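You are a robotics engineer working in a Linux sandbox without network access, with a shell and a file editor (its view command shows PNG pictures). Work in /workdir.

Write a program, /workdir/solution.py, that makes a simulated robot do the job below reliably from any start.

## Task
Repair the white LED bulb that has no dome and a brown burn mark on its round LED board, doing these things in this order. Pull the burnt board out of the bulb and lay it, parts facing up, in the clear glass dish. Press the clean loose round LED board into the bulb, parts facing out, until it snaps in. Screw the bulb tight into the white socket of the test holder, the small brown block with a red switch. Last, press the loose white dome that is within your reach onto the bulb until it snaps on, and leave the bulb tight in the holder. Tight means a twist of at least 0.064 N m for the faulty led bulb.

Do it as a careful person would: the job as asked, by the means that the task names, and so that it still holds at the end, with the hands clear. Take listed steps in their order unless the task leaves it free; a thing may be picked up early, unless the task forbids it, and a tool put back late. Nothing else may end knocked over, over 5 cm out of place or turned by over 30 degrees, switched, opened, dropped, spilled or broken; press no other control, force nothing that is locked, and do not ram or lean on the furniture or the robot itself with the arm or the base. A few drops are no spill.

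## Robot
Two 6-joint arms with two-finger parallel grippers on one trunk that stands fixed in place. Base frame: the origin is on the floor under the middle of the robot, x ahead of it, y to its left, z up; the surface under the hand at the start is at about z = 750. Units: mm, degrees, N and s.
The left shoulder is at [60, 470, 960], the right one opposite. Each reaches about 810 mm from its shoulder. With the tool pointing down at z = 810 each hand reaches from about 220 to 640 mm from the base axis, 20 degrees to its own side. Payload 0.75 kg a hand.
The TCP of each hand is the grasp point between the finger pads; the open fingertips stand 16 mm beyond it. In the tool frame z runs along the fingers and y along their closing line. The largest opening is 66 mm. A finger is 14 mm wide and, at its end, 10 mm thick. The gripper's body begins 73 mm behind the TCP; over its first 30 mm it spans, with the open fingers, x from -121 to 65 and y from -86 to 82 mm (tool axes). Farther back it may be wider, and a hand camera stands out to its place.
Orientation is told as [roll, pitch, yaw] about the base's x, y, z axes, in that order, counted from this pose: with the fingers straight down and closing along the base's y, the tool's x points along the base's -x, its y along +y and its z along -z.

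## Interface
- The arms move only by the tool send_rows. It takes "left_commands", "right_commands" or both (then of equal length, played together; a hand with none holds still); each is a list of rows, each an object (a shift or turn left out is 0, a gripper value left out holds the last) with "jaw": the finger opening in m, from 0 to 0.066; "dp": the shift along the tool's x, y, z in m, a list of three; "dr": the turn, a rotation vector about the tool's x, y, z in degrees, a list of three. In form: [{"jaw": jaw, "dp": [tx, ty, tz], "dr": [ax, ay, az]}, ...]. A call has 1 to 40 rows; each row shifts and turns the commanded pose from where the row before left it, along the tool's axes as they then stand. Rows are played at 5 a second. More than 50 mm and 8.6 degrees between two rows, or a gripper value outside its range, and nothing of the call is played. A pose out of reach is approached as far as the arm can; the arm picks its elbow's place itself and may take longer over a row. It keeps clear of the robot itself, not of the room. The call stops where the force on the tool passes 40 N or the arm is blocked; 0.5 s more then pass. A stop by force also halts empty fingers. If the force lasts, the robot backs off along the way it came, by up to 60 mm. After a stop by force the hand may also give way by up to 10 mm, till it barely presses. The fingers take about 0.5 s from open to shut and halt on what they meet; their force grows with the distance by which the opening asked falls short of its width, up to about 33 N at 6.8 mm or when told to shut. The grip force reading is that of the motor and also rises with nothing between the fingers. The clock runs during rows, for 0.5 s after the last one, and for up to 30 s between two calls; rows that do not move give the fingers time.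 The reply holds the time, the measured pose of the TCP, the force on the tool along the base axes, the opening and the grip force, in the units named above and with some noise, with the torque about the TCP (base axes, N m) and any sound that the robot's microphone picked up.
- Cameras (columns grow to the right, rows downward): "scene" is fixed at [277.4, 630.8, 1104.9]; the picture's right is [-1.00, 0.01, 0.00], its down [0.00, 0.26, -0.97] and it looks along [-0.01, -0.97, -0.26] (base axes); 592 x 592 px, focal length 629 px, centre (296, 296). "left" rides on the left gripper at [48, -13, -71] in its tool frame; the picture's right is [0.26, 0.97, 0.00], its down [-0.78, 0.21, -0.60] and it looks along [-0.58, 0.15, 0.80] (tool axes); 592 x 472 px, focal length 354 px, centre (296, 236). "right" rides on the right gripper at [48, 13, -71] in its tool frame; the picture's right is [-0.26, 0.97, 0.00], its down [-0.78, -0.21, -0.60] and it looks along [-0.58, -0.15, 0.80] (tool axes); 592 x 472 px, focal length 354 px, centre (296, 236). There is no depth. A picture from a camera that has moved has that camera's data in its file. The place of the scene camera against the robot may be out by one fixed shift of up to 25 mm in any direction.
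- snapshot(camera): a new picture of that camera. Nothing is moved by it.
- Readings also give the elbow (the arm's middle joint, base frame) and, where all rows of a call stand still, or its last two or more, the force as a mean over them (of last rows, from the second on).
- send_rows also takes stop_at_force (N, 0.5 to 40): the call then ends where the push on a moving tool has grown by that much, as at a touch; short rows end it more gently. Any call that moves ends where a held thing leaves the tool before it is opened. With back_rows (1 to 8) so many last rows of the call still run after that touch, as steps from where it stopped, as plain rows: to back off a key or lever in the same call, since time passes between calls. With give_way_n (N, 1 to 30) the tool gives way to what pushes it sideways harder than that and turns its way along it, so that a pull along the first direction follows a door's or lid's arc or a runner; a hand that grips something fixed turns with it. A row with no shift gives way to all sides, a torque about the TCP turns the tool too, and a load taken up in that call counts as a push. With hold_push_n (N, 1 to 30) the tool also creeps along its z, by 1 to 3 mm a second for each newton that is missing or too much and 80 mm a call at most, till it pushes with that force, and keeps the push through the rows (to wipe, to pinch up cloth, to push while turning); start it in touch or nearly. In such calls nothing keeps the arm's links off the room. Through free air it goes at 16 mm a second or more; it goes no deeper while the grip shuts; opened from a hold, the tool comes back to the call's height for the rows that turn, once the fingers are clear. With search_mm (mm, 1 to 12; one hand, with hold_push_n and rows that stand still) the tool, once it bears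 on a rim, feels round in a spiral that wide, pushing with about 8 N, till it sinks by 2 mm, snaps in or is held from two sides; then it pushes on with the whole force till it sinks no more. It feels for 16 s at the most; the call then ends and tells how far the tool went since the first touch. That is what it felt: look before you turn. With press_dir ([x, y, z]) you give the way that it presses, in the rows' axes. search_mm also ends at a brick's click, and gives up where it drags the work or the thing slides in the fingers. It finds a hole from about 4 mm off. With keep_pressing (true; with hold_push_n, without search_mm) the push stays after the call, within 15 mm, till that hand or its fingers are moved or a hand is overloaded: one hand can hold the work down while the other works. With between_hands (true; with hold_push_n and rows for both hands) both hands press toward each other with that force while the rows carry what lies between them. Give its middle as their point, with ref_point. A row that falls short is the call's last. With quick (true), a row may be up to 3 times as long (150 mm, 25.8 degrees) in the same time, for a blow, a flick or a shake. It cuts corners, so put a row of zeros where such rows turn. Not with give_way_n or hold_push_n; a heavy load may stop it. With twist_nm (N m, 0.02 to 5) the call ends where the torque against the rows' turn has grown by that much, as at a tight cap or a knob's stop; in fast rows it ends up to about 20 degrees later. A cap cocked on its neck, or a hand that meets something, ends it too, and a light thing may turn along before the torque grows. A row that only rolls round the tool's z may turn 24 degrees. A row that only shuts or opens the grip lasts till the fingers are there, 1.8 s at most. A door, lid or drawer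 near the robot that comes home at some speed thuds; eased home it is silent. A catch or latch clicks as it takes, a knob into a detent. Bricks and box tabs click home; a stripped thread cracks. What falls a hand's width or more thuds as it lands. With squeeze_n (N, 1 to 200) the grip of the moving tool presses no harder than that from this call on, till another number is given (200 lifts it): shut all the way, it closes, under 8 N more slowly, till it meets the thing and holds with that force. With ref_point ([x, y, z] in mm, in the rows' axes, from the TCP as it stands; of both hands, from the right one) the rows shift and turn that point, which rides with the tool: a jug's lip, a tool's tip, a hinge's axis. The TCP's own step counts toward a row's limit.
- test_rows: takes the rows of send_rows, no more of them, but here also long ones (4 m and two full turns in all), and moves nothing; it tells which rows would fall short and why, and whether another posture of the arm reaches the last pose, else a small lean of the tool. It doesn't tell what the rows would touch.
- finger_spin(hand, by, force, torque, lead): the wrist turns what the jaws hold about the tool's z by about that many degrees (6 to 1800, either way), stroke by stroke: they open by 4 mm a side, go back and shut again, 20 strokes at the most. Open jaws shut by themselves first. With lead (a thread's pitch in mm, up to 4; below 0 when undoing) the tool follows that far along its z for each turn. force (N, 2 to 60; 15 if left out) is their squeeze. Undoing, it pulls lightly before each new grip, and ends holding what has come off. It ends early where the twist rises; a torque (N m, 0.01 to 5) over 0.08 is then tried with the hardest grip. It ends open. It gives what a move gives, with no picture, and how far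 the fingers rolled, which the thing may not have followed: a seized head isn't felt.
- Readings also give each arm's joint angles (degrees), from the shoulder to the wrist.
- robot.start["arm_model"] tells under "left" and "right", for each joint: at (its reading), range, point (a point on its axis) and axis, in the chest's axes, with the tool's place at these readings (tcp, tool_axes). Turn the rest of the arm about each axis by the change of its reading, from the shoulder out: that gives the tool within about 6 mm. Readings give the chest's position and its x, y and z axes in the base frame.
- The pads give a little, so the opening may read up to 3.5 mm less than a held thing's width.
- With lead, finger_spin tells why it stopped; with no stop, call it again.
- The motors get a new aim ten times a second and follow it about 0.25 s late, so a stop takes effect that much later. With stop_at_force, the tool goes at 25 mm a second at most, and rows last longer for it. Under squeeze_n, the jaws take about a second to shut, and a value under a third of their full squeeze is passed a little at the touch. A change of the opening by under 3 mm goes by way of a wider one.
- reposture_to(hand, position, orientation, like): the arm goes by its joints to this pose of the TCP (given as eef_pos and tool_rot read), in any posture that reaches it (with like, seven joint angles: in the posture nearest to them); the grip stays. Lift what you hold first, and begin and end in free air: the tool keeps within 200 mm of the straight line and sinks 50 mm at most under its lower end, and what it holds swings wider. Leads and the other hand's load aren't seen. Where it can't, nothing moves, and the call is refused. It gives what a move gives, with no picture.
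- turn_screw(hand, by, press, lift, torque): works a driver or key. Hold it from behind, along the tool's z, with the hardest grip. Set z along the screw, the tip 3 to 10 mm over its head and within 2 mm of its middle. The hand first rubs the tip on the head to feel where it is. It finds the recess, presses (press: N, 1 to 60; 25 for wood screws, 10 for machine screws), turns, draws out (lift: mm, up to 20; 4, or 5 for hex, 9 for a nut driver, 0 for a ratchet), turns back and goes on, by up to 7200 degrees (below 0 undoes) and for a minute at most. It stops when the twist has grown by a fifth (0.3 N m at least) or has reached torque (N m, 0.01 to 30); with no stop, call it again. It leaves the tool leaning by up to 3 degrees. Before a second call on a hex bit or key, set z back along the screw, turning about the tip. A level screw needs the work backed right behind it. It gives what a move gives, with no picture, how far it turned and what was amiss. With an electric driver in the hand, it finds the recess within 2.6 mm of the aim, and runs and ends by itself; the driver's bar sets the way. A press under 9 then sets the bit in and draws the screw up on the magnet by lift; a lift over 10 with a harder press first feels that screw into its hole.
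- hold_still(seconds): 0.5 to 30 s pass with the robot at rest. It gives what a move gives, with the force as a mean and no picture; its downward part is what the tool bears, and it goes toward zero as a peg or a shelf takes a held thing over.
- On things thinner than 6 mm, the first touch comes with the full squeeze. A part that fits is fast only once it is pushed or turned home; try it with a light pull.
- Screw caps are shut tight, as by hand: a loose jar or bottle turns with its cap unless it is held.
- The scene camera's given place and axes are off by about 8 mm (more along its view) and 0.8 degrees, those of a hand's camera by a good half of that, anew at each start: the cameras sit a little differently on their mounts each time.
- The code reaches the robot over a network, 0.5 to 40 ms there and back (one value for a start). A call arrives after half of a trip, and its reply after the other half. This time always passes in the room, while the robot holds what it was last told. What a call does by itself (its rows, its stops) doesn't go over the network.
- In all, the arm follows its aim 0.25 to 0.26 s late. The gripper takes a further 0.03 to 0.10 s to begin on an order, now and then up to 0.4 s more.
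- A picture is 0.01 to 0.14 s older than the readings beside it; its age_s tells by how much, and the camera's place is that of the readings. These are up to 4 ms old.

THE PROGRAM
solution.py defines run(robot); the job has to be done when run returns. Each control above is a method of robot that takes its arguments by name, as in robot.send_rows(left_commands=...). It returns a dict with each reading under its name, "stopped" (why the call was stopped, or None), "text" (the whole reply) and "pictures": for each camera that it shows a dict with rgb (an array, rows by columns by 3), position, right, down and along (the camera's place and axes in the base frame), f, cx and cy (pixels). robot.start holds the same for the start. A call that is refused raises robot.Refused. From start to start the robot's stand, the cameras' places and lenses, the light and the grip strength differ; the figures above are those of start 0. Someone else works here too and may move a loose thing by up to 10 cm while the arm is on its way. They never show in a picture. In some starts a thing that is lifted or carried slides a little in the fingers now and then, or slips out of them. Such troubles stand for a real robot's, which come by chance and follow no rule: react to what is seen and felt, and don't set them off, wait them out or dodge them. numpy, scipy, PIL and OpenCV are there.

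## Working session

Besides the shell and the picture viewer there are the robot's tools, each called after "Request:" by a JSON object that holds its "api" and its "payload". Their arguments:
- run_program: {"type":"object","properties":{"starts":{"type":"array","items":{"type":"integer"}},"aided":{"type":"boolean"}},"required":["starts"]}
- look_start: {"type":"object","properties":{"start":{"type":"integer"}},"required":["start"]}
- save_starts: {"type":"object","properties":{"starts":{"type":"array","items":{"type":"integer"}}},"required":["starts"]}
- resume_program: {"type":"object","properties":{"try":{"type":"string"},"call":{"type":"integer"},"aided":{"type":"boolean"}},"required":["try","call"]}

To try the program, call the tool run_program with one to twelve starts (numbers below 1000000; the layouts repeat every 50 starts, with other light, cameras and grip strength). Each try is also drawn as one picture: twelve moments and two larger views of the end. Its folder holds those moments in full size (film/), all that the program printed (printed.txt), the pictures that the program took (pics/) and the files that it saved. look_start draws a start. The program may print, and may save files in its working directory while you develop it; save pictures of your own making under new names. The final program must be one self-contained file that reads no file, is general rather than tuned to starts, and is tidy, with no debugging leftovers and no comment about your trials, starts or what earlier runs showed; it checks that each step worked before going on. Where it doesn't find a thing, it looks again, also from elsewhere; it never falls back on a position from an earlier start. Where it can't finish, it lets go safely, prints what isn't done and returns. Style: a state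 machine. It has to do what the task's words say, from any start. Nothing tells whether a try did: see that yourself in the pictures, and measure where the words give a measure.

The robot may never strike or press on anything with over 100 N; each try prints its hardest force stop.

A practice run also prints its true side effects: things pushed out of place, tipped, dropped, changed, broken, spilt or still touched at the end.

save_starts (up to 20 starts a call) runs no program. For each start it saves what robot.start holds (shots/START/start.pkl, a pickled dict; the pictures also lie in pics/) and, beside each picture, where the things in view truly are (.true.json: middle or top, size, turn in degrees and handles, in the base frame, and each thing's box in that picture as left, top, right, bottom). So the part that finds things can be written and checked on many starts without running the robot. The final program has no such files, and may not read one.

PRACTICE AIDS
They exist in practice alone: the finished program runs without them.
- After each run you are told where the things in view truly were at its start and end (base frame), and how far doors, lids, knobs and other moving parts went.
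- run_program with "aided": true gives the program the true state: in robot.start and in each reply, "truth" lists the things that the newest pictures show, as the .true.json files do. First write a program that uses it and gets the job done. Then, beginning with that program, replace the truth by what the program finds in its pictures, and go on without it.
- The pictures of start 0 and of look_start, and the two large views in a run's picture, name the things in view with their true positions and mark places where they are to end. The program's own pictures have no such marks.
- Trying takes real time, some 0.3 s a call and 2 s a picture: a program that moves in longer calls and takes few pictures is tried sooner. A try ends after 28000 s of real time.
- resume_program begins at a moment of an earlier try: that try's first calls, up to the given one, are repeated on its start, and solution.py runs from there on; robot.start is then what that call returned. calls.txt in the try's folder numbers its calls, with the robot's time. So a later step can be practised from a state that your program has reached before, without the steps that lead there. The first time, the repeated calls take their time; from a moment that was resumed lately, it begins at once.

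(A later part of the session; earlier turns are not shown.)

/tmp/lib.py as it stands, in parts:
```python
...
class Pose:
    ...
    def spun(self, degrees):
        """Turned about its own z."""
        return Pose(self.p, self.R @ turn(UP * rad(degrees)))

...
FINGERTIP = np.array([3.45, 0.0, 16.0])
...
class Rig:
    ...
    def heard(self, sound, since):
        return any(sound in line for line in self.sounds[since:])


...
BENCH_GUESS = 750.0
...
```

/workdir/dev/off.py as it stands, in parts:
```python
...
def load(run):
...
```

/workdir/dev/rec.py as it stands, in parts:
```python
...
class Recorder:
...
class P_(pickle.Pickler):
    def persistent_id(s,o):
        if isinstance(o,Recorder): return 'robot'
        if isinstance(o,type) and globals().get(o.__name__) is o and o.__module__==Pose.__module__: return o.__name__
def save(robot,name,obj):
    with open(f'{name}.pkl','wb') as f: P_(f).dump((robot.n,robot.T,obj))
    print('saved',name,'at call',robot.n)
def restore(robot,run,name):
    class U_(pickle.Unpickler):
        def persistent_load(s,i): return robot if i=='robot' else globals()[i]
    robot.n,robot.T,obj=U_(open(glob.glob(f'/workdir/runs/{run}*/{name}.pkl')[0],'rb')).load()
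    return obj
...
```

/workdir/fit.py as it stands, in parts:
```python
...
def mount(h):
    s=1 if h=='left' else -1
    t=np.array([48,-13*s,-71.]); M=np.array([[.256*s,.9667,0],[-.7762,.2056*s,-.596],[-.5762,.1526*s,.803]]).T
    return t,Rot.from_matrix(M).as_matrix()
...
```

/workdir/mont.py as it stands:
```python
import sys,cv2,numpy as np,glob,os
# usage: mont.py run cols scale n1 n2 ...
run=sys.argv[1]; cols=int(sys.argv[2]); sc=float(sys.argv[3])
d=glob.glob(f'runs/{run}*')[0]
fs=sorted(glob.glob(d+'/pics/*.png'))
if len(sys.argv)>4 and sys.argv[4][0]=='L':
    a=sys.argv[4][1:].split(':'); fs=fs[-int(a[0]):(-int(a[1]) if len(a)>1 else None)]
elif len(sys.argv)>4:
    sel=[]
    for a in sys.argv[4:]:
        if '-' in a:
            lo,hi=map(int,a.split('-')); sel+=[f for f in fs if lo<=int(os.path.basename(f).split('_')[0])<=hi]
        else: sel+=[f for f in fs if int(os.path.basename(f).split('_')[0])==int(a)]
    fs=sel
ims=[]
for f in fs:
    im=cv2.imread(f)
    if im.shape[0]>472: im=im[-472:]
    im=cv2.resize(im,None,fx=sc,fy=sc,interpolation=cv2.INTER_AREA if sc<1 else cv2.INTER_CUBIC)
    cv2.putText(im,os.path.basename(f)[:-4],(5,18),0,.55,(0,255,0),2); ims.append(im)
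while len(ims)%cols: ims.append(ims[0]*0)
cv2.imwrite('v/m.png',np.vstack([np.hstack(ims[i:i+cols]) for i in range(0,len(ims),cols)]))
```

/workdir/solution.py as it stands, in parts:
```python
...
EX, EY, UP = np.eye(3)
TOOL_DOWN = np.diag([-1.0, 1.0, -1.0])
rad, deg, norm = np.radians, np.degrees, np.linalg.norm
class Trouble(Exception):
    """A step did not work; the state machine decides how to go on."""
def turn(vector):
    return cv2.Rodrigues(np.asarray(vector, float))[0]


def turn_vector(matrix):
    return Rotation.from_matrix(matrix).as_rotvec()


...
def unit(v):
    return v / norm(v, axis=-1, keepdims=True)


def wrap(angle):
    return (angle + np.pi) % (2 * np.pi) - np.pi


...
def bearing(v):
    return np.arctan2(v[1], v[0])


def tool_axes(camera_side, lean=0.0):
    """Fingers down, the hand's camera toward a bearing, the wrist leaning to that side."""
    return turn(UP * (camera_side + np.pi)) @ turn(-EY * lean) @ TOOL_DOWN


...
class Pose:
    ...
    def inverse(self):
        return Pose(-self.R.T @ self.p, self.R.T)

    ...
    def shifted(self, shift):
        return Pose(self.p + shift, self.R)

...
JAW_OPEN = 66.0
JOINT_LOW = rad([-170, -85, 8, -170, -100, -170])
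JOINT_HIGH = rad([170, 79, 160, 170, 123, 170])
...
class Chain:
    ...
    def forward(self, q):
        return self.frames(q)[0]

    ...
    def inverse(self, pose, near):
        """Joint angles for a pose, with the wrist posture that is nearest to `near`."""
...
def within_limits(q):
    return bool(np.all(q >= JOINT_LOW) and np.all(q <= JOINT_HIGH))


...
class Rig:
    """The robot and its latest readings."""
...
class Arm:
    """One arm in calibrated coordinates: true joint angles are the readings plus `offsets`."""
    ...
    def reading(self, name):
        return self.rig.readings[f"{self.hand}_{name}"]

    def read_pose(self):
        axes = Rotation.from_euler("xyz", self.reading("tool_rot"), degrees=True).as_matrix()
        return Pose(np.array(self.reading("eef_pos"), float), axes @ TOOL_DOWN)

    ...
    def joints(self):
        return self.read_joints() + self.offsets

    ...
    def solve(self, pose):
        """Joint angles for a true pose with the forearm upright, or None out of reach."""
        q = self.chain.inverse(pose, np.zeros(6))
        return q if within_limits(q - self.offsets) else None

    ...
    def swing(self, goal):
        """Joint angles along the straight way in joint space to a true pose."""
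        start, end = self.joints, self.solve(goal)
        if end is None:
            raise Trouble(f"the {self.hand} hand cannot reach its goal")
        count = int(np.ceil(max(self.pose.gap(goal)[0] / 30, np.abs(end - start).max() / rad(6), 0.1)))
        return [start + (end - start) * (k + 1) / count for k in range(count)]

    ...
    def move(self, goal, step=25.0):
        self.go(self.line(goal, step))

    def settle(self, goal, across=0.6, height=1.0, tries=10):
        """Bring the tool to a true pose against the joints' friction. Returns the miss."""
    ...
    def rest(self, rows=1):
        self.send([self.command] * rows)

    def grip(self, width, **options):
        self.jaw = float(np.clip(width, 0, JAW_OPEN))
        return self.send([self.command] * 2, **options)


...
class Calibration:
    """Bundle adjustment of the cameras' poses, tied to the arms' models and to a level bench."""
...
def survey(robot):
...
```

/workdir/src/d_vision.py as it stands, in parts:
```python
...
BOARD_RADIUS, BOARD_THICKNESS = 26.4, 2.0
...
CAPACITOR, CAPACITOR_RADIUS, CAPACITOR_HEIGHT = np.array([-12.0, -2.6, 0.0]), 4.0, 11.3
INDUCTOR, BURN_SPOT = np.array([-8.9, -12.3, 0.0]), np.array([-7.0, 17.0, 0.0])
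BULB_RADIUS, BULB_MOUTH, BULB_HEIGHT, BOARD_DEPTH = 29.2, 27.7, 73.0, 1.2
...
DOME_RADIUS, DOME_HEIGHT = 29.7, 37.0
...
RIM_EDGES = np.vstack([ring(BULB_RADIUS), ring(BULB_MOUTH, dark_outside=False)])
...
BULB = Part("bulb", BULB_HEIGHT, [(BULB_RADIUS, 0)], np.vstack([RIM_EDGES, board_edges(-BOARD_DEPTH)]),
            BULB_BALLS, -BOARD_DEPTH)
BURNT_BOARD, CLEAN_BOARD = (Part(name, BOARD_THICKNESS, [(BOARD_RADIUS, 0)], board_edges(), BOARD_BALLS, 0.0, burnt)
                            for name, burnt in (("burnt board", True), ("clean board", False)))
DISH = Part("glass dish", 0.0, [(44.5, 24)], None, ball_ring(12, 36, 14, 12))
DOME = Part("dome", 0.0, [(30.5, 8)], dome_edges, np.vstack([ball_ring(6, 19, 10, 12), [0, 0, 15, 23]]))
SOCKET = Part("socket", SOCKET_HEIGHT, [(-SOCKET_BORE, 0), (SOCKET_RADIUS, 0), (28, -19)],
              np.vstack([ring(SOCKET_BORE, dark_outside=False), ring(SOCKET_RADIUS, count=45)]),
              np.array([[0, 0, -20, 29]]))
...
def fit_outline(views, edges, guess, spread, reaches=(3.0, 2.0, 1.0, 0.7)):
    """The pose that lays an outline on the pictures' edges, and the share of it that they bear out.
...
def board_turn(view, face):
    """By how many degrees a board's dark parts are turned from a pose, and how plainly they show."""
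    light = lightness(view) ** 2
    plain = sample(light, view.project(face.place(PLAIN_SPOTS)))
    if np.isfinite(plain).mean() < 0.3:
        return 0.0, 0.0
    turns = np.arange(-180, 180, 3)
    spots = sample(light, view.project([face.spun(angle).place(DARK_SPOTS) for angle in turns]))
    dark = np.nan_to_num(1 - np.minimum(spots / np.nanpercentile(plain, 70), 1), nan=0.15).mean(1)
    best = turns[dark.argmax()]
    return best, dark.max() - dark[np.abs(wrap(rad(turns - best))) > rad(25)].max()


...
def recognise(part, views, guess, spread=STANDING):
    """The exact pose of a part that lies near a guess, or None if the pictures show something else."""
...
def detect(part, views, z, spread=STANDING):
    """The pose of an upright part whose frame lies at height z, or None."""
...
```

```bash
cd /workdir; python3 - <<'EOF'
s=open('src/d_vision.py').read()
s=s.replace("    best = turns[dark.argmax()]\n","    best = turns[ndimage.gaussian_filter1d(dark, 1.5, mode=\"wrap\").argmax()]\n")
open('src/d_vision.py','w').write(s)
EOF
cat > src/e_space.py <<'EOF'


# ---------------------------------------------------------------------------
# What is where, and how the hands keep clear of it
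# ---------------------------------------------------------------------------
BODY_BALLS = np.array([[0, y, -90, 24] for y in (-66, -33, 0, 33, 66)]
                      + [[x, y, z, 27] for x, z in ((-98, -108), (-70, -118)) for y in (-10, 10)]
                      + [[-13, 0, -118, 33], [0, 0, -160, 36], [0, 0, -200, 42]], float)
FINGER_BALLS = np.array([[3, 3, 10, 6], [3, 4, 0, 9], [2, 6, -14, 13], [0, 9, -30, 18],
                         [-13, 13, -54, 19], [12, 13, -54, 19]], float)
CAMERA_BALL = np.array([5, 0, -13, 16.0])
STAND_FRONT, STAND_TOP = 190.0, 840.0
CLUTTER_FROM, CLUTTER_HEIGHT, SHELVES_FROM = -45.0, 32.0, 100.0  # counted from the socket
ROOMY, TRAVEL_GAP = 22.0, 14.0


def placed(balls, pose):
    return np.c_[pose.place(balls[:, :3]), balls[:, 3]]


def gap_between(balls, others):
    return (norm(balls[:, None, :3] - others[:, :3], axis=2) - balls[:, 3:] - others[:, 3]).min()


def gap_to_block(balls, outside, top):
    """Clearance to a block that the balls' middles lie `outside` of, sideways."""
    above = balls[:, 2] - top
    apart = np.hypot(np.maximum(outside, 0), np.maximum(above, 0)) + np.minimum(np.maximum(outside, above), 0)
    return (apart - balls[:, 3]).min()


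def strain(q):
    """How ill a posture suits fine work, on the scale of mm of clearance."""
    angles, spare = deg(q), deg(np.minimum(q - JOINT_LOW, JOINT_HIGH - q))
    return 0.7 * max(0, 40 - angles[2]) + 0.7 * max(0, 20 - abs(angles[4])) + np.maximum(10 - spare, 0).sum()


class Space:
    def __init__(self, arms):
        self.arms = arms
        self.bench = BENCH_GUESS
        self.places = {}  # part -> where it was last seen
        self.loads = {}   # arm -> (part, its pose in the tool's frame)

    def holds(self, arm, part):
        return self.loads.get(arm, (None,))[0] is part

    def hand(self, arm, pose, width):
        """Balls round the hand's body, and round its fingers and load."""
        body = np.vstack([BODY_BALLS, CAMERA_BALL + np.r_[arm.mount.p, 0]])
        front = [(FINGER_BALLS + [0, width / 2, 0, 0]) * [1, side, 1, 1] for side in (-1, 1)]
        if arm in self.loads:
            part, in_hand = self.loads[arm]
            front.append(placed(part.balls, in_hand))
        return placed(body, pose), placed(np.vstack(front), pose)

    def clearance(self, arm, pose, width, touching=(), other_at=None):
        """The least gap round a hand; its fingers and load may meet the parts that it is `touching`."""
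        body, front = self.hand(arm, pose, width)
        whole = np.vstack([body, front])
        other = next(each for each in self.arms if each is not arm)
        other_body, other_front = self.hand(other, other_at or other.pose, other.width)
        shared = any(self.holds(other, part) for part in touching)
        gaps = [(body[:, 2] - body[:, 3]).min() - self.bench + 8,
                gap_to_block(whole, whole[:, 0] - STAND_FRONT, STAND_TOP),
                gap_between(whole, other_body), gap_between(body if shared else whole, other_front)]
        if not touching:
            gaps.append((front[:, 2] - front[:, 3]).min() - self.bench)
        if SOCKET in self.places:
            before_socket = self.places[SOCKET].p[0] - whole[:, 0]
            over_clutter = whole if SOCKET not in touching else body
            gaps += [gap_to_block(whole, before_socket + SHELVES_FROM, np.inf),
                     gap_to_block(over_clutter, before_socket[:len(over_clutter)] + CLUTTER_FROM,
                                  self.bench + CLUTTER_HEIGHT)]
        gaps += [gap_between(body if part in touching else whole, placed(part.balls, place))
                 for part, place in self.places.items()]
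        return min(gaps)

    def choose(self, arm, options, width, touching=(), other_at=None):
        """The best of several (cost, poses): all in reach, with room round them and an easy posture."""
        best, best_merit = None, -np.inf
        for cost, poses in sorted(options, key=lambda option: option[0]):
            postures = [arm.solve(pose) for pose in poses]
            if any(q is None for q in postures):
                continue
            cost += max(strain(q) for q in postures)
            if ROOMY - cost > best_merit:
                gap = min(self.clearance(arm, pose, width, touching, other_at) for pose in poses)
                merit = min(gap, ROOMY) - max(0, 10 - gap) - cost
                if gap > 0 and merit > best_merit:
                    best, best_merit = poses, merit
        if best is None:
            raise Trouble(f"the {arm.hand} hand has no free way to its goal")
        return best

    def travel(self, arm, goal):
        """Take a hand through free air to a pose, raising the arm on the way as far as needed."""
        start, end = arm.joints, arm.solve(goal)
        if end is None:
            raise Trouble(f"the {arm.hand} hand cannot reach its goal")

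        def gaps(first, last):
            return np.array([self.clearance(arm, arm.chain.forward(q), arm.width)
                             for q in np.linspace(first, last, 16)])

        ends = gaps(start, end)[[0, -1]]
        best, best_lack = None, np.inf
        for lifts in sorted(product((0, 5, 10, 16, 24), repeat=2), key=sum):
            stops = [q - rad([0, lift, 0, 0, 0, 0]) for q, lift in zip((start, end), lifts)]
            if not all(within_limits(q - arm.offsets) for q, lift in zip(stops, lifts) if lift):
                continue
            middle = gaps(*stops)
            wanted = np.minimum(TRAVEL_GAP, np.minimum(ends[0] - 1 + 4 * np.arange(16), ends[1] - 1 + 4 * np.arange(16)[::-1]))
            lack = max((wanted - middle).max(), min(TRAVEL_GAP, ends[0] - 1) - gaps(start, stops[0]).min(),
                       min(TRAVEL_GAP, ends[1] - 1) - gaps(stops[1], end).min())
            if lack < best_lack:
                best, best_lack = [stops[0]] * bool(lifts[0]) + [stops[1]] * bool(lifts[1]) + [end], lack
            if lack <= 0:
                break
        if best_lack > TRAVEL_GAP - 3:
            raise Trouble(f"the {arm.hand} hand has no free way to its goal")
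        for q in best:
            arm.swing(q)
EOF
cat > src/f_job.py <<'EOF'


# ---------------------------------------------------------------------------
# The job
# ---------------------------------------------------------------------------
# Poses of the left hand as x, y, z, roll, pitch, yaw; the right hand's are their mirror images.
PARKED = (280, 380, 1000, 0, 0, 0)
SURVEY = [(290, 170, 1010, 0, 22, 0), (340, 30, 960, -15, 18, 25), (400, 120, 930, 0, -5, -20),
          (330, 90, 920, 25, 10, -60), (380, 220, 950, -25, 20, 40), (330, 150, 900, -10, 5, 65),
          (390, 60, 900, -35, 0, -10), (400, 200, 990, 10, 25, -35), (300, 230, 930, 0, 0, 0),
          (400, 140, 890, -20, -25, 10)]
CLOSE_UP, BETWEEN_FINGERS, BESIDE_FINGERS = 150.0, (0.0, -0.25), (0.42, -0.33)
SEARCH_DISTANCE = 300.0
SEARCH_OFFSETS = [(0, 0), (0, 90), (0, -90), (-80, 0), (80, 0), (0, 190), (0, -190)]
PINCH_JAW, PINCH_HEIGHT = 24.0, 3.0
NECK_POINT, NECK_PAD, NECK_WIDTH = np.array([0.0, 0.0, -40.0]), np.array([3.45, 0.0, 9.0]), 37.0
DOME_GRIP_HEIGHT = 5.0
DISH_FLOOR = 3.0
BULB_SET_IN, BULB_SCREWED_IN = 19.0, 24.0
STROKE, SCREW_SQUEEZE, END_TWIST, TIGHT = 130.0, 12, 0.2, 0.064
TRIES = 4


class State(Enum):
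    CALIBRATE = "calibrate the arms"
    FIND_PARTS = "find the parts"
    HOLD_BULB = "take hold of the bulb"
    PULL_BOARD = "pull the burnt board out of the bulb"
    PICK_BURNT = "pick up the burnt board"
    LAY_BOARD = "lay the burnt board in the dish"
    PICK_CLEAN = "pick up the clean board"
    PRESS_BOARD = "press the clean board into the bulb"
    SET_BULB = "set the bulb in the socket"
    SCREW_BULB = "screw the bulb tight"
    PICK_DOME = "pick up the dome"
    PRESS_DOME = "press the dome onto the bulb"
    DONE = "finish"


def preset(arm, values):
    x, y, z, roll, pitch, yaw = values
    side = -arm.chain.mirror
    axes = Rotation.from_euler("xyz", [side * roll, pitch, side * yaw], degrees=True).as_matrix()
    return Pose(np.array([x, side * y, z], float), axes @ TOOL_DOWN)


def holding(axes, pad, point):
    """The tool's pose that brings a point of its frame to a point in the room."""
    return Pose(point - axes @ pad, axes)


def backed(pose, distance):
    return pose.shifted(-distance * pose.R[:, 2])


def expect(condition, complaint):
    if not condition:
        raise Trouble(complaint)


class Job:
    """The left hand holds the bulb and fits it and the dome; the right hand changes the board."""

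    def __init__(self, robot):
        self.rig = Rig(robot)
        self.left, self.right = Arm(self.rig, "left"), Arm(self.rig, "right")
        self.space = Space([self.left, self.right])
        self.places, self.loads = self.space.places, self.space.loads
        self.survey = []
        self.empty_bulb = None

    # -- looking -------------------------------------------------------------
    def look(self, arm):
        arm.rest()
        view = arm.look()
        if arm in self.loads:
            part, in_hand = self.loads[arm]
            balls = placed(part.balls, in_hand)
            view.cover = np.vstack([balls[:, :3] + balls[:, 3:] * way for way in np.vstack([np.eye(3), -np.eye(3)])])
        return view

    def look_at(self, arm, point, distance, slope=BETWEEN_FINGERS):
        options = []
        for side, lean in product(range(0, 360, 20), (-20, 0, 20)):
            pose = arm.viewpoint(point, tool_axes(side, lean), distance, slope)
            options.append((abs(lean) / 10 + arm.pose.gap(pose)[1] / 25, [pose]))
        self.space.travel(arm, self.space.choose(arm, options, arm.width)[0])
        return self.look(arm)

    def search(self, arm, part, around, z):
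        """Look for a part from high up, round a place and farther out."""
        views = []
        for offset in SEARCH_OFFSETS:
            point = np.r_[around[:2] + offset, z]
            try:
                views.append(self.look_at(arm, point, SEARCH_DISTANCE,
                                          BESIDE_FINGERS if arm in self.loads else BETWEEN_FINGERS))
            except Stopped:
                raise
            except Trouble:
                continue
            found = detect(part, views[-1:], z) or detect(part, views, z)
            if found:
                return found
        raise Trouble(f"the {part.name} is not to be seen")

    def inspect(self, arm, part, plan):
        """Look at a part from close by till it is where it is expected. `plan` gives (viewpoint, grasp)."""
        z = self.places[part].p[2]
        for _ in range(5):
            expected = self.places[part]
            viewpoint, grasp = plan(expected)
            self.space.travel(arm, viewpoint)
            found = detect(part, [self.look(arm)], z)
            self.places[part] = found or self.search(arm, part, expected.p, z)
            if found and norm(found.p - expected.p) < 10 and (part.face is None or found.gap(expected)[1] < 12):
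                return grasp.shifted(found.p - expected.p)
        raise Trouble(f"the {part.name} does not stay in one place")

    def check_load(self, arm):
        """Measure how the held part lies between the fingers."""
        part, in_hand = self.loads[arm]
        arm.rest()
        found, support = track(part, arm.look(), arm.pose @ in_hand)
        expect(support > 0.45, f"the {part.name} does not show in the hand")
        self.loads[arm] = (part, arm.pose.inverse() @ found)
        return self.loads[arm][1]

    # -- handling ------------------------------------------------------------
    def park(self, arm):
        self.space.travel(arm, preset(arm, PARKED))

    def take(self, arm, part, place, widths, squeeze=200):
        arm.grip(0, squeeze)
        expect(widths[0] < arm.width < widths[1], f"the fingers did not close on the {part.name}")
        self.loads[arm] = (part, arm.pose.inverse() @ place)
        self.places.pop(part, None)

    def let_go(self, arm, width):
        part, in_hand = self.loads.pop(arm)
        self.places[part] = arm.pose @ in_hand
        arm.grip(width)

    def lower(self, arm, goal, heights, sound=None, lag=7.0):
        """Go down in steps over a pose, till a sound is heard or the hand stays behind. True if it was heard."""
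        since = len(self.rig.sounds)
        for height in heights:
            arm.move(goal.shifted(UP * height), 30)
            if sound and self.rig.heard(sound, since):
                return True
            if arm.pose.p[2] - goal.p[2] - height > lag:
                break
        return False

    def plan_pinch(self, part, place):
        """Viewpoint and grasp for the capacitor of a board, with the fingers clear of the inductor."""
        face = place @ Pose(part.face * UP)
        across = deg(bearing(INDUCTOR - CAPACITOR))
        options = []
        for flip, skewed, lean in product((0, 180), (0, -12, 12, -22, 22), (-20, -10, 0, 10, 18, 26, 34, 42)):
            axes = face.R @ tool_axes(across + flip + skewed, lean)
            grasp = holding(axes, FINGERTIP, face.place(CAPACITOR + UP * (PINCH_HEIGHT + abs(lean) / 25)))
            viewpoint = self.right.viewpoint(face.p, axes, CLOSE_UP, BETWEEN_FINGERS)
            options.append((abs(skewed) / 8 + abs(lean - 10) / 6, [viewpoint, grasp, grasp.shifted(UP * 35)]))
        return self.space.choose(self.right, options, PINCH_JAW, (part, BULB, DISH)[:1 + 2 * (part is BULB)])[:2]

    def pinch(self, grasp, part, face):
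        self.right.jaw = PINCH_JAW
        self.right.move(grasp.shifted(UP * 16), 12)
        self.right.settle(grasp.shifted(UP * 16))
        self.right.move(grasp, 4)
        self.right.settle(grasp, 0.8)
        self.take(self.right, part, face, (4.5, 9.5))

    def pick_board(self, part):
        self.right.jaw = JAW_OPEN
        grasp = self.inspect(self.right, part, lambda place: self.plan_pinch(part, place))
        self.pinch(grasp, part, self.places[part])
        self.right.move(grasp.shifted(UP * 35), 7)
        self.check_load(self.right)

    def plan_setting(self, arm, place, heights, touching, turns=range(-180, 180, 10)):
        """The hand's pose that puts its load at a place, turned as suits the arm best."""
        part, in_hand = self.loads[arm]
        place = place.spun((arm.pose @ in_hand).yaw - place.yaw)
        options = [(abs(angle) / 20, [(place.spun(angle) @ in_hand.inverse()).shifted(UP * height) for height in heights])
                   for angle in turns]
        return self.space.choose(arm, options, arm.width, touching)[0].shifted(-UP * heights[0]) @ in_hand

    def hover(self, arm, place, height):
        """Hold the load steady over a place, as it now lies in the hand. Returns the pose that sets it there."""
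        for _ in range(3):
            before = self.loads[arm][1]
            goal = place @ before.inverse()
            arm.move(goal.shifted(UP * height))
            arm.settle(goal.shifted(UP * height), 0.5, 1.5)
            if before.gap(self.check_load(arm)) < (0.7, 360):
                break
        return place @ self.loads[arm][1].inverse()

    # -- states --------------------------------------------------------------
    def calibrate(self):
        self.survey = []
        self.left.swing(self.left.solve(preset(self.left, PARKED)))
        for arm in (self.right, self.left):
            for values in SURVEY:
                arm.swing(arm.solve(preset(arm, values)))
                self.survey.append(self.look(arm))
            arm.swing(arm.solve(preset(arm, PARKED)))
        self.space.bench = Calibration([self.left, self.right], self.survey).bench
        return State.FIND_PARTS

    def find_parts(self):
        seekers = {SOCKET: self.left, BULB: self.right, DOME: self.left, CLEAN_BOARD: self.right, DISH: self.right}
        for part in seekers:
            found = detect(part, self.survey, self.space.bench + part.level)
            if found:
                self.places[part] = found
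        for part, arm in seekers.items():
            if part not in self.places:
                around = preset(arm, (350, 90, 0, 0, 0, 0)).p
                self.places[part] = self.search(arm, part, around, self.space.bench + part.level)
                self.park(arm)
        socket = self.places[SOCKET]
        found = recognise(SOCKET, [self.look_at(self.left, socket.p, CLOSE_UP)], socket)
        expect(found, "the socket does not show from close by")
        self.places[SOCKET] = Pose(found.p)
        self.park(self.left)
        return State.HOLD_BULB

    def hold_bulb(self):
        left, right = self.left, self.right
        left.jaw = right.jaw = JAW_OPEN
        pinch = self.inspect(right, BULB, lambda place: self.plan_pinch(BULB, place))
        bulb = self.places[BULB]
        options = []
        for side, lean in product(range(30, 220, 6), (66, 58, 50)):
            grasp = holding(tool_axes(side, lean), NECK_PAD, bulb.place(NECK_POINT))
            options.append((abs(side - 120) / 20 + abs(lean - 66) / 2,
                            [grasp, backed(grasp, 25), backed(grasp, 50).shifted(UP * 10)]))
        grasp, _, standoff = self.space.choose(left, options, JAW_OPEN, (BULB,), pinch)
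        self.space.travel(left, standoff)
        for goal in (backed(grasp, 40), grasp):
            left.move(goal, 8)
            left.settle(goal)
            found = recognise(BULB, [self.look(right)], bulb)
            expect(found and norm(found.p - bulb.p) < 2, "the bulb has moved")
        self.take(left, BULB, bulb, (NECK_WIDTH - 4, NECK_WIDTH + 4))
        found, support = track(BULB, self.look(right), bulb)
        expect(support > 0.6 and found.tilt < 8, "the bulb does not stand upright in the hand")
        self.loads[left] = (BULB, left.pose.inverse() @ found)
        return State.PULL_BOARD

    def held_bulb(self):
        return self.left.pose @ self.loads[self.left][1]

    def pull_board(self):
        right = self.right
        viewpoint, grasp = self.plan_pinch(BULB, self.held_bulb())
        self.pinch(grasp, BURNT_BOARD, self.held_bulb() @ Pose(BULB.face * UP))
        since = len(self.rig.sounds)
        for height in (3, 6, 9, 13, 17):
            right.move(grasp.shifted(UP * height), 30)
            if self.rig.heard("pop", since):
                break
        right.move(grasp.shifted(UP * 35), 6)
        expect(right.width > 4.5, "the fingers slid off the burnt board")
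        self.check_load(right)
        return State.LAY_BOARD

    def pick_burnt(self):
        self.pick_board(BURNT_BOARD)
        return State.LAY_BOARD

    def lay_board(self):
        right = self.right

        def plan(dish):
            board = self.plan_setting(right, Pose(dish.p + UP * (DISH_FLOOR + BOARD_THICKNESS)), (0, 40), (DISH,))
            goal = board @ self.loads[right][1].inverse()
            return right.viewpoint(dish.p + UP * 20, goal.R, 200, BESIDE_FINGERS), board

        board = self.inspect(right, DISH, plan)
        goal = self.hover(right, board, 35)
        right.move(goal.shifted(UP * 4), 6)
        self.lower(right, goal, (2, 0, -2))
        self.let_go(right, PINCH_JAW)
        right.move(right.pose.shifted(UP * 35), 7)
        right.jaw = JAW_OPEN
        self.space.travel(right, right.viewpoint(board.p, goal.R, 190, BETWEEN_FINGERS))
        view = self.look(right)
        found = detect(BURNT_BOARD, [view], board.p[2], np.array([3, 3, 2, 4, 4, 2]))
        dish = detect(DISH, [view], self.space.bench)
        expect(found and dish and norm((found.p - dish.p)[:2]) < 15, "the burnt board does not lie in the dish")
        self.places[BURNT_BOARD] = found
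        return State.PICK_CLEAN

    def pick_clean(self):
        right = self.right
        right.jaw = JAW_OPEN
        self.space.travel(right, self.plan_pinch(BULB, self.held_bulb())[0])
        found, support = fit_outline([self.look(right)], RIM_EDGES, self.held_bulb(), np.array([2, 2, 0.7, 2, 2, 0.01]))
        expect(support > 0.5, "the empty bulb does not show in the hand")
        self.loads[self.left] = (BULB, self.left.pose.inverse() @ found)
        self.pick_board(CLEAN_BOARD)
        return State.PRESS_BOARD

    def press_board(self):
        right = self.right
        seat = self.plan_setting(right, self.held_bulb() @ Pose(BULB.face * UP), (0, 30), (BULB,))
        self.space.travel(right, (seat @ self.loads[right][1].inverse()).shifted(UP * 45))
        goal = self.hover(right, seat, 8)
        snapped = self.lower(right, goal, np.arange(5, -9, -1.5), "snap")
        if not snapped:
            right.move(goal.shifted(UP * 30), 5)
        expect(snapped, "the clean board did not snap in")
        self.let_go(right, PINCH_JAW)
        del self.places[CLEAN_BOARD]
        right.move(right.pose.shifted(UP * 35), 7)
        right.jaw = JAW_OPEN
        self.space.travel(right, right.viewpoint(seat.p, goal.R, CLOSE_UP, BETWEEN_FINGERS))
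        found = recognise(BULB, [self.look(right)], seat @ Pose(-BULB.face * UP), np.array([2, 2, 0.7, 2, 2, 2]))
        expect(found, "the clean board does not sit in the bulb")
        self.loads[self.left] = (BULB, self.left.pose.inverse() @ found)
        self.park(right)
        return State.SET_BULB

    def set_bulb(self):
        left = self.left
        socket = self.places[SOCKET]
        left.move(left.pose.shifted(UP * 30), 6)
        bulb = self.plan_setting(left, Pose(socket.p + UP * BULB_HEIGHT), (-BULB_SET_IN, 30), (SOCKET,))
        goal = bulb @ self.loads[left][1].inverse()
        self.space.travel(left, goal.shifted(UP * 35))
        left.move(goal.shifted(UP * 6), 8)
        left.settle(goal.shifted(UP * 6), 0.7, 1.5)
        self.lower(left, goal, np.arange(3, -BULB_SET_IN - 6, -2.5), lag=4)
        depth = goal.p[2] - left.pose.p[2]
        if depth < BULB_SET_IN - 5:
            left.move(goal.shifted(UP * 20), 5)
        expect(depth >= BULB_SET_IN - 5, "the bulb does not go into the socket")
        self.let_go(left, JAW_OPEN)
        left.move(backed(left.pose, 55), 8)
        self.places[BULB] = Pose(socket.p + UP * (BULB_HEIGHT - BULB_SET_IN), self.places[BULB].R)
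        return State.SCREW_BULB

    def plan_screwing(self):
        """The hand's pose round the bulb's rim at the start of a stroke."""
        bulb = self.places[BULB]
        toward_shoulder = unit(np.cross(UP, self.left.chain.shoulder - bulb.p))
        options = []
        for lean, side in product((0, 2, 4, 6, 8, 10, 12), range(80, 200, 10)):
            grasp = Pose(bulb.p, turn(toward_shoulder * rad(lean)) @ tool_axes(side))
            options.append((lean * 1.5, [grasp.spun(angle) for angle in np.linspace(0, STROKE, 5)]
                            + [backed(grasp, 25)]))
        return self.space.choose(self.left, options, JAW_OPEN, (BULB, SOCKET))[0]

    def see_bulb(self):
        """Where the bulb stands in the socket and how it is turned."""
        bulb = self.places[BULB]
        found = recognise(BULB, [self.look(self.left)], bulb, np.array([2, 2, 2, 0.5, 0.5, 2]))
        expect(found, "the bulb does not show in the socket")
        self.places[BULB] = found
        return -deg(wrap(rad(found.yaw - bulb.yaw)))

    def screw_bulb(self):
        left = self.left
        left.jaw = JAW_OPEN
        grasp = self.plan_screwing()
        self.space.travel(left, backed(grasp, 60).shifted(unit(left.chain.shoulder - grasp.p) * 15))
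        left.move(backed(grasp, 28), 10)
        self.see_bulb()
        grasp = Pose(np.r_[self.places[BULB].p[:2], grasp.p[2] - 2], grasp.R)
        left.settle(backed(grasp, 24), 0.8, 2)
        left.move(grasp, 5)
        for _ in range(9):
            left.settle(grasp, 0.8, 2)
            left.roll(4, 4)
            free = left.twist
            left.grip(0, SCREW_SQUEEZE)
            expect(left.width > 2 * BULB_RADIUS - 6, "the fingers did not close on the bulb")
            try:
                left.roll(STROKE - 4, 8, twist_nm=END_TWIST)
                twist = 0.0
            except Stopped:
                twist = left.twist - free
            left.grip(JAW_OPEN)
            turned = self.see_bulb()
            left.roll(deg(wrap(left.solve(grasp)[5] - left.joints[5])), 22)
            left.swing(left.solve(grasp))
            print(f"stroke: the bulb turned {turned:.0f} degrees, twist {twist:.2f} N m")
            if twist > 1.5 * TIGHT and abs(turned) < 6:
                break
        else:
            raise Trouble("the bulb does not come tight")
        left.move(backed(grasp, 28), 6)
        self.places[BULB] = Pose(np.r_[self.places[BULB].p[:2], self.places[SOCKET].p[2] + BULB_HEIGHT - BULB_SCREWED_IN])
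        return State.PICK_DOME

    def pick_dome(self):
        left, bulb = self.left, self.places[BULB]
        left.jaw = JAW_OPEN
        options = []
        for lean, side in product((0, -6, 6, -12, 12, -18, 18), range(0, 360, 10)):
            goal = holding(tool_axes(side, lean), FINGERTIP, bulb.p + UP * DOME_GRIP_HEIGHT)
            options.append((abs(lean) / 3, [goal, goal.shifted(UP * 25)]))
        on_bulb = self.space.choose(left, options, JAW_OPEN, (BULB, SOCKET))[0]

        def plan(dome):
            options = []
            for angle in range(-180, 180, 10):
                axes = turn(UP * rad(angle)) @ on_bulb.R
                grasp = holding(axes, FINGERTIP, dome.p + UP * DOME_GRIP_HEIGHT)
                viewpoint = left.viewpoint(dome.p + UP * 12, axes, CLOSE_UP + 10, BETWEEN_FINGERS)
                options.append((abs(angle) / 20, [viewpoint, grasp, grasp.shifted(UP * 35)]))
            return self.space.choose(left, options, JAW_OPEN, (DOME,))[:2]

        grasp = self.inspect(left, DOME, plan)
        left.move(grasp.shifted(UP * 28), 10)
        left.settle(grasp.shifted(UP * 28))
        left.move(grasp, 5)
        left.settle(grasp, 0.8)
        self.take(left, DOME, Pose(self.places[DOME].p), (2 * DOME_RADIUS - 9, 2 * DOME_RADIUS + 2), 20)
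        left.move(grasp.shifted(UP * 35), 7)
        self.check_load(left)
        return State.PRESS_DOME

    def press_dome(self):
        left, bulb = self.left, self.places[BULB]
        seat = self.plan_setting(left, bulb, (0, 25), (BULB, SOCKET))
        self.space.travel(left, (seat @ self.loads[left][1].inverse()).shifted(UP * 25 + unit(left.chain.shoulder - seat.p) * 25))
        goal = self.hover(left, seat, 15)
        snapped = self.lower(left, goal, np.r_[11, 8, np.arange(5, -13, -1.5)], "snap", lag=10)
        if not snapped:
            left.move(goal.shifted(UP * 20), 5)
        expect(snapped, "the dome did not snap on")
        self.let_go(left, JAW_OPEN)
        left.move(backed(left.pose, 40), 7)
        found, support = fit_outline([self.look(left)], dome_edges, seat, np.array([2, 2, 1, 1, 1, 0.01]))
        expect(support > 0.35 and norm(found.p - seat.p) < 4, "the dome does not sit on the bulb")
        self.park(left)
        return State.DONE

    # -- the machine ---------------------------------------------------------
    def step(self, state):
        return getattr(self, state.name.lower())()
EOF
cat > dev/main.py <<'EOF'
import traceback
def run(robot):
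    robot=Recorder(robot)
    res=open('/workdir/dev/resume.txt').read().split()
    if res:
        job,state=restore(robot,res[0],res[1]); state=State[state]; job.rig.readings=robot.start
    else: job,state=Job(robot),State.CALIBRATE
    k=0
    while state is not State.DONE:
        k+=1; print(f"== {state.name} call {robot.n} t={job.rig.readings['clock']}")
        sv=job.survey
        if state.name not in('FIND_PARTS',): job.survey=[]
        save(robot,f'{state.name}',(job,state.name),quiet=True); job.survey=sv
        try: state=job.step(state)
        except Trouble as e:
            print('TROUBLE',e,'call',robot.n); print(''.join(traceback.format_tb(e.__traceback__)[-3:])); break
    print('sounds',job.rig.sounds)
EOF
python3 - <<'EOF'
s=open('/workdir/dev/rec.py').read()
s=s.replace("def save(robot,name,obj):","def save(robot,name,obj,quiet=False):").replace("    print('saved',name,'at call',robot.n)","    if not quiet: print('saved',name,'at call',robot.n)")
s=s.replace("        if isinstance(o,Recorder): return 'robot'\n","        if isinstance(o,Recorder): return 'robot'\n        if isinstance(o,Part): return next(k for k,v in globals().items() if v is o)\n")
open('/workdir/dev/rec.py','w').write(s)
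EOF
: > dev/resume.txt
cat > mk.sh <<'EOF'
#!/bin/bash
echo "$@" > /workdir/dev/resume.txt
cat /workdir/src/[a-f]_*.py /workdir/dev/rec.py /workdir/dev/hooks.py /workdir/dev/main.py > /workdir/solution.py
python3 -m pyflakes /workdir/solution.py 2>/dev/null || python3 -m py_compile /workdir/solution.py
EOF
cat > dev/hooks.py <<'EOF'
def _hook(cls,name,after):
    f=getattr(cls,name)
    def g(self,*a,**k):
        r=f(self,*a,**k); after(self,r,*a,**k); return r
    setattr(cls,name,g)
def _desc(P): 
    z=-P.R[:,2]; return f"{P.p} side {deg(bearing(P.R[:,0])):.0f} lean {deg(np.arccos(z[2])):.0f}>{deg(bearing(z)):.0f}"
_hook(Space,'choose',lambda s,r,arm,o,w,t=(),oa=None: print('  choose',arm.hand,_desc(r[0]),'gap',round(min(s.clearance(arm,p,w,t,oa) for p in r)),'q',deg(arm.solve(r[0])).round()))
_cl=Job.check_load
def _check(s,arm):
    b=s.loads[arm][1]; r=_cl(s,arm); d=b.inverse()@r
    print('  load',d.p,deg(turn_vector(d.R)),'w',arm.width,'sup',round(_last[0],2)); return r
Job.check_load=_check
_last=[0]; _tr=track
def track(*a):
    r=_tr(*a); _last[0]=r[1]; return r
_st=Arm.settle
def _settle(s,goal,*a,**k):
    n=s.rig.robot.n; _st(s,goal,*a,**k); n=s.rig.robot.n-n
    if n>7: print('  settle',s.hand,n,goal.p-s.pose.p,'elbow',round(deg(s.joints[2])))
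Arm.settle=_settle
_lo=Job.lower
def _lower(s,arm,goal,*a,**k):
    r=_lo(s,arm,goal,*a,**k); print('  lower',r,arm.pose.p-goal.p,'cmd',arm.command.p-arm.read_pose().p,arm.reading('ft_force')); return r
Job.lower=_lower
EOF
./mk.sh
```

```text
(no output)
```

Request:
{"api": "run_program", "payload": {"starts": [5], "aided": true}}

```text
start 5: the program ran to its end; ended at 117 s after 127 calls; force stops 0; side effects: bulb is still touched; bulb board is still touched; picture: runs/025_start5/film.png
truly, at the start (base frame, mm): faulty led bulb middle [370.0, 0.0, 786.0], turned -90.0 degrees; faulty led board middle [370.0, 0.0, 827.0], turned -90.0 degrees; glass dish middle [370.0, -200.0, 763.0], turned -90.0 degrees; bulb test holder middle [547.0, 170.0, 775.0], turned -90.0 degrees; new led board middle [350.0, -100.0, 757.0], turned -90.0 degrees; black crocodile clip middle [523.0, -89.0, 754.0], turned 176.0 degrees; bulb diffuser middle [360.0, 120.0, 768.0], turned -90.0 degrees; green hook clip middle [539.0, -45.0, 753.0], turned 99.0 degrees; yellow hook clip middle [551.0, -43.0, 753.0], turned 96.0 degrees; red hook clip middle [565.0, -54.0, 753.0], turned 103.0 degrees; red lead plug middle [587.0, -55.0, 754.0], turned 104.0 degrees; green hook clip lead middle [621.0, -200.0, 752.0]; yellow hook clip lead middle [625.0, -197.0, 752.0]; usb lead socket middle [577.0, -26.0, 754.0], turned 95.0 degrees; red hook clip lead middle [634.0, -199.0, 752.0]; black crocodile clip lead middle [641.0, -183.0, 753.0]
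truly, at the end (base frame, mm): faulty led bulb middle [369.0, -1.0, 786.0], turned -90.0 degrees; faulty led board middle [426.0, -503.0, 927.0], turned -133.0 degrees; glass dish middle [370.0, -200.0, 763.0], turned -90.0 degrees; bulb test holder middle [547.0, 170.0, 775.0], turned -90.0 degrees; new led board middle [350.0, -100.0, 757.0], turned -90.0 degrees; bulb diffuser middle [360.0, 120.0, 768.0], turned -90.0 degrees; green hook clip middle [539.0, -45.0, 753.0], turned 99.0 degrees; black crocodile clip middle [523.0, -89.0, 754.0], turned 176.0 degrees; yellow hook clip middle [551.0, -43.0, 753.0], turned 96.0 degrees; usb lead socket middle [577.0, -26.0, 754.0], turned 95.0 degrees; red hook clip middle [565.0, -54.0, 753.0], turned 103.0 degrees; bulb test switch middle [546.0, 136.0, 778.0], turned to -12.0 degrees (shut -12.0, open 12.0); red lead plug middle [587.0, -55.0, 754.0], turned 104.0 degrees; red probe lead middle [555.0, -538.0, 753.0]; tweezers middle [529.0, -628.0, 755.0], turned 76.0 degrees; tweezer leaf middle [531.0, -641.0, 754.0], turned to -0.0 degrees (shut 0.0, open 4.0)
truly, parts that move: bulb test switch turns from -12 (shut) to 12 (open) degrees: -12 at the start, -12 to -12 on the way, -12 at the end; tweezer leaf turns from 0 (shut) to 4 (open) degrees: -0 at the start, -0 to -0 on the way, -0 at the end
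== CALIBRATE call 0 t=0.0
== FIND_PARTS call 65 t=54.8
  choose left [520.4 206.3 857.8] side 180 lean 20>180 gap 37 q [-34.  43.  75.  15.  46. -43.]
== HOLD_BULB call 69 t=67.9
  choose right [367.1 -17.8 883.5] side -72 lean 10>-72 gap 65 q [ 53.  50.  54.   9.  70. -58.]
  choose left [366.2  10.  789.8] side 60 lean 66>60 gap 0 q [-37.  67.  66. -77.  69. 130.]
== PULL_BOARD call 90 t=86.0
  choose right [370.6 -33.9 874.9] side -72 lean 26>-72 gap 21 q [ 46.  45.  70.  28.  56. -75.]
  load [ 0.1 -0.1  0.4] [-0.3 -0.2 -0. ] w 6.8 sup 0.98
== LAY_BOARD call 102 t=96.8
  choose right [ 354.6 -201.9  773.8] side -72 lean 26>-72 gap 48 q [  30.   40.  105.   44.   39. -113.]
  choose right [ 470.9 -246.6  941.4] side -80 lean 0>-180 gap 80 q [ 29.  35.  68.   0.  77. -71.]
  choose right [ 470.9 -156.6  941.4] side -80 lean 0>-180 gap 80 q [ 37.  46.  51.   0.  84. -63.]
  choose right [ 470.9 -336.6  941.4] side -80 lean 0>-180 gap 80 q [ 18.  28.  79.   0.  73. -82.]
  choose right [ 390.9 -246.6  941.4] side -80 lean 0>-180 gap 130 q [ 34.  22.  87.   0.  70. -66.]
  choose right [ 527.  -279.6  941.4] side -100 lean 0>-180 gap 23 q [ 22.  43.  56.   0.  82. -58.]
  choose right [ 413.2 -112.5  941.4] side -120 lean 0>-180 gap 103 q [ 45.  42.  56.   0.  81. -15.]
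  choose right [ 413.2 -492.5  941.4] side -120 lean 0>-180 gap 137 q [ -4.  15.  98.   0.  67. -64.]
TROUBLE the glass dish is not to be seen call 127
  File "solution.py", line 1219, in lay_board
    board = self.inspect(right, DISH, plan)
  File "solution.py", line 1051, in inspect
    self.places[part] = found or self.search(arm, part, expected.p, z)
                                 ~~~~~~~~~~~^^^^^^^^^^^^^^^^^^^^^^^^^^
  File "solution.py", line 1041, in search
    raise Trouble(f"the {part.name} is not to be seen")

sounds ['heard: pop']
```

```bash
cd /workdir; python3 mont.py 025 4 0.55 L12
```

```text
(no output)
```

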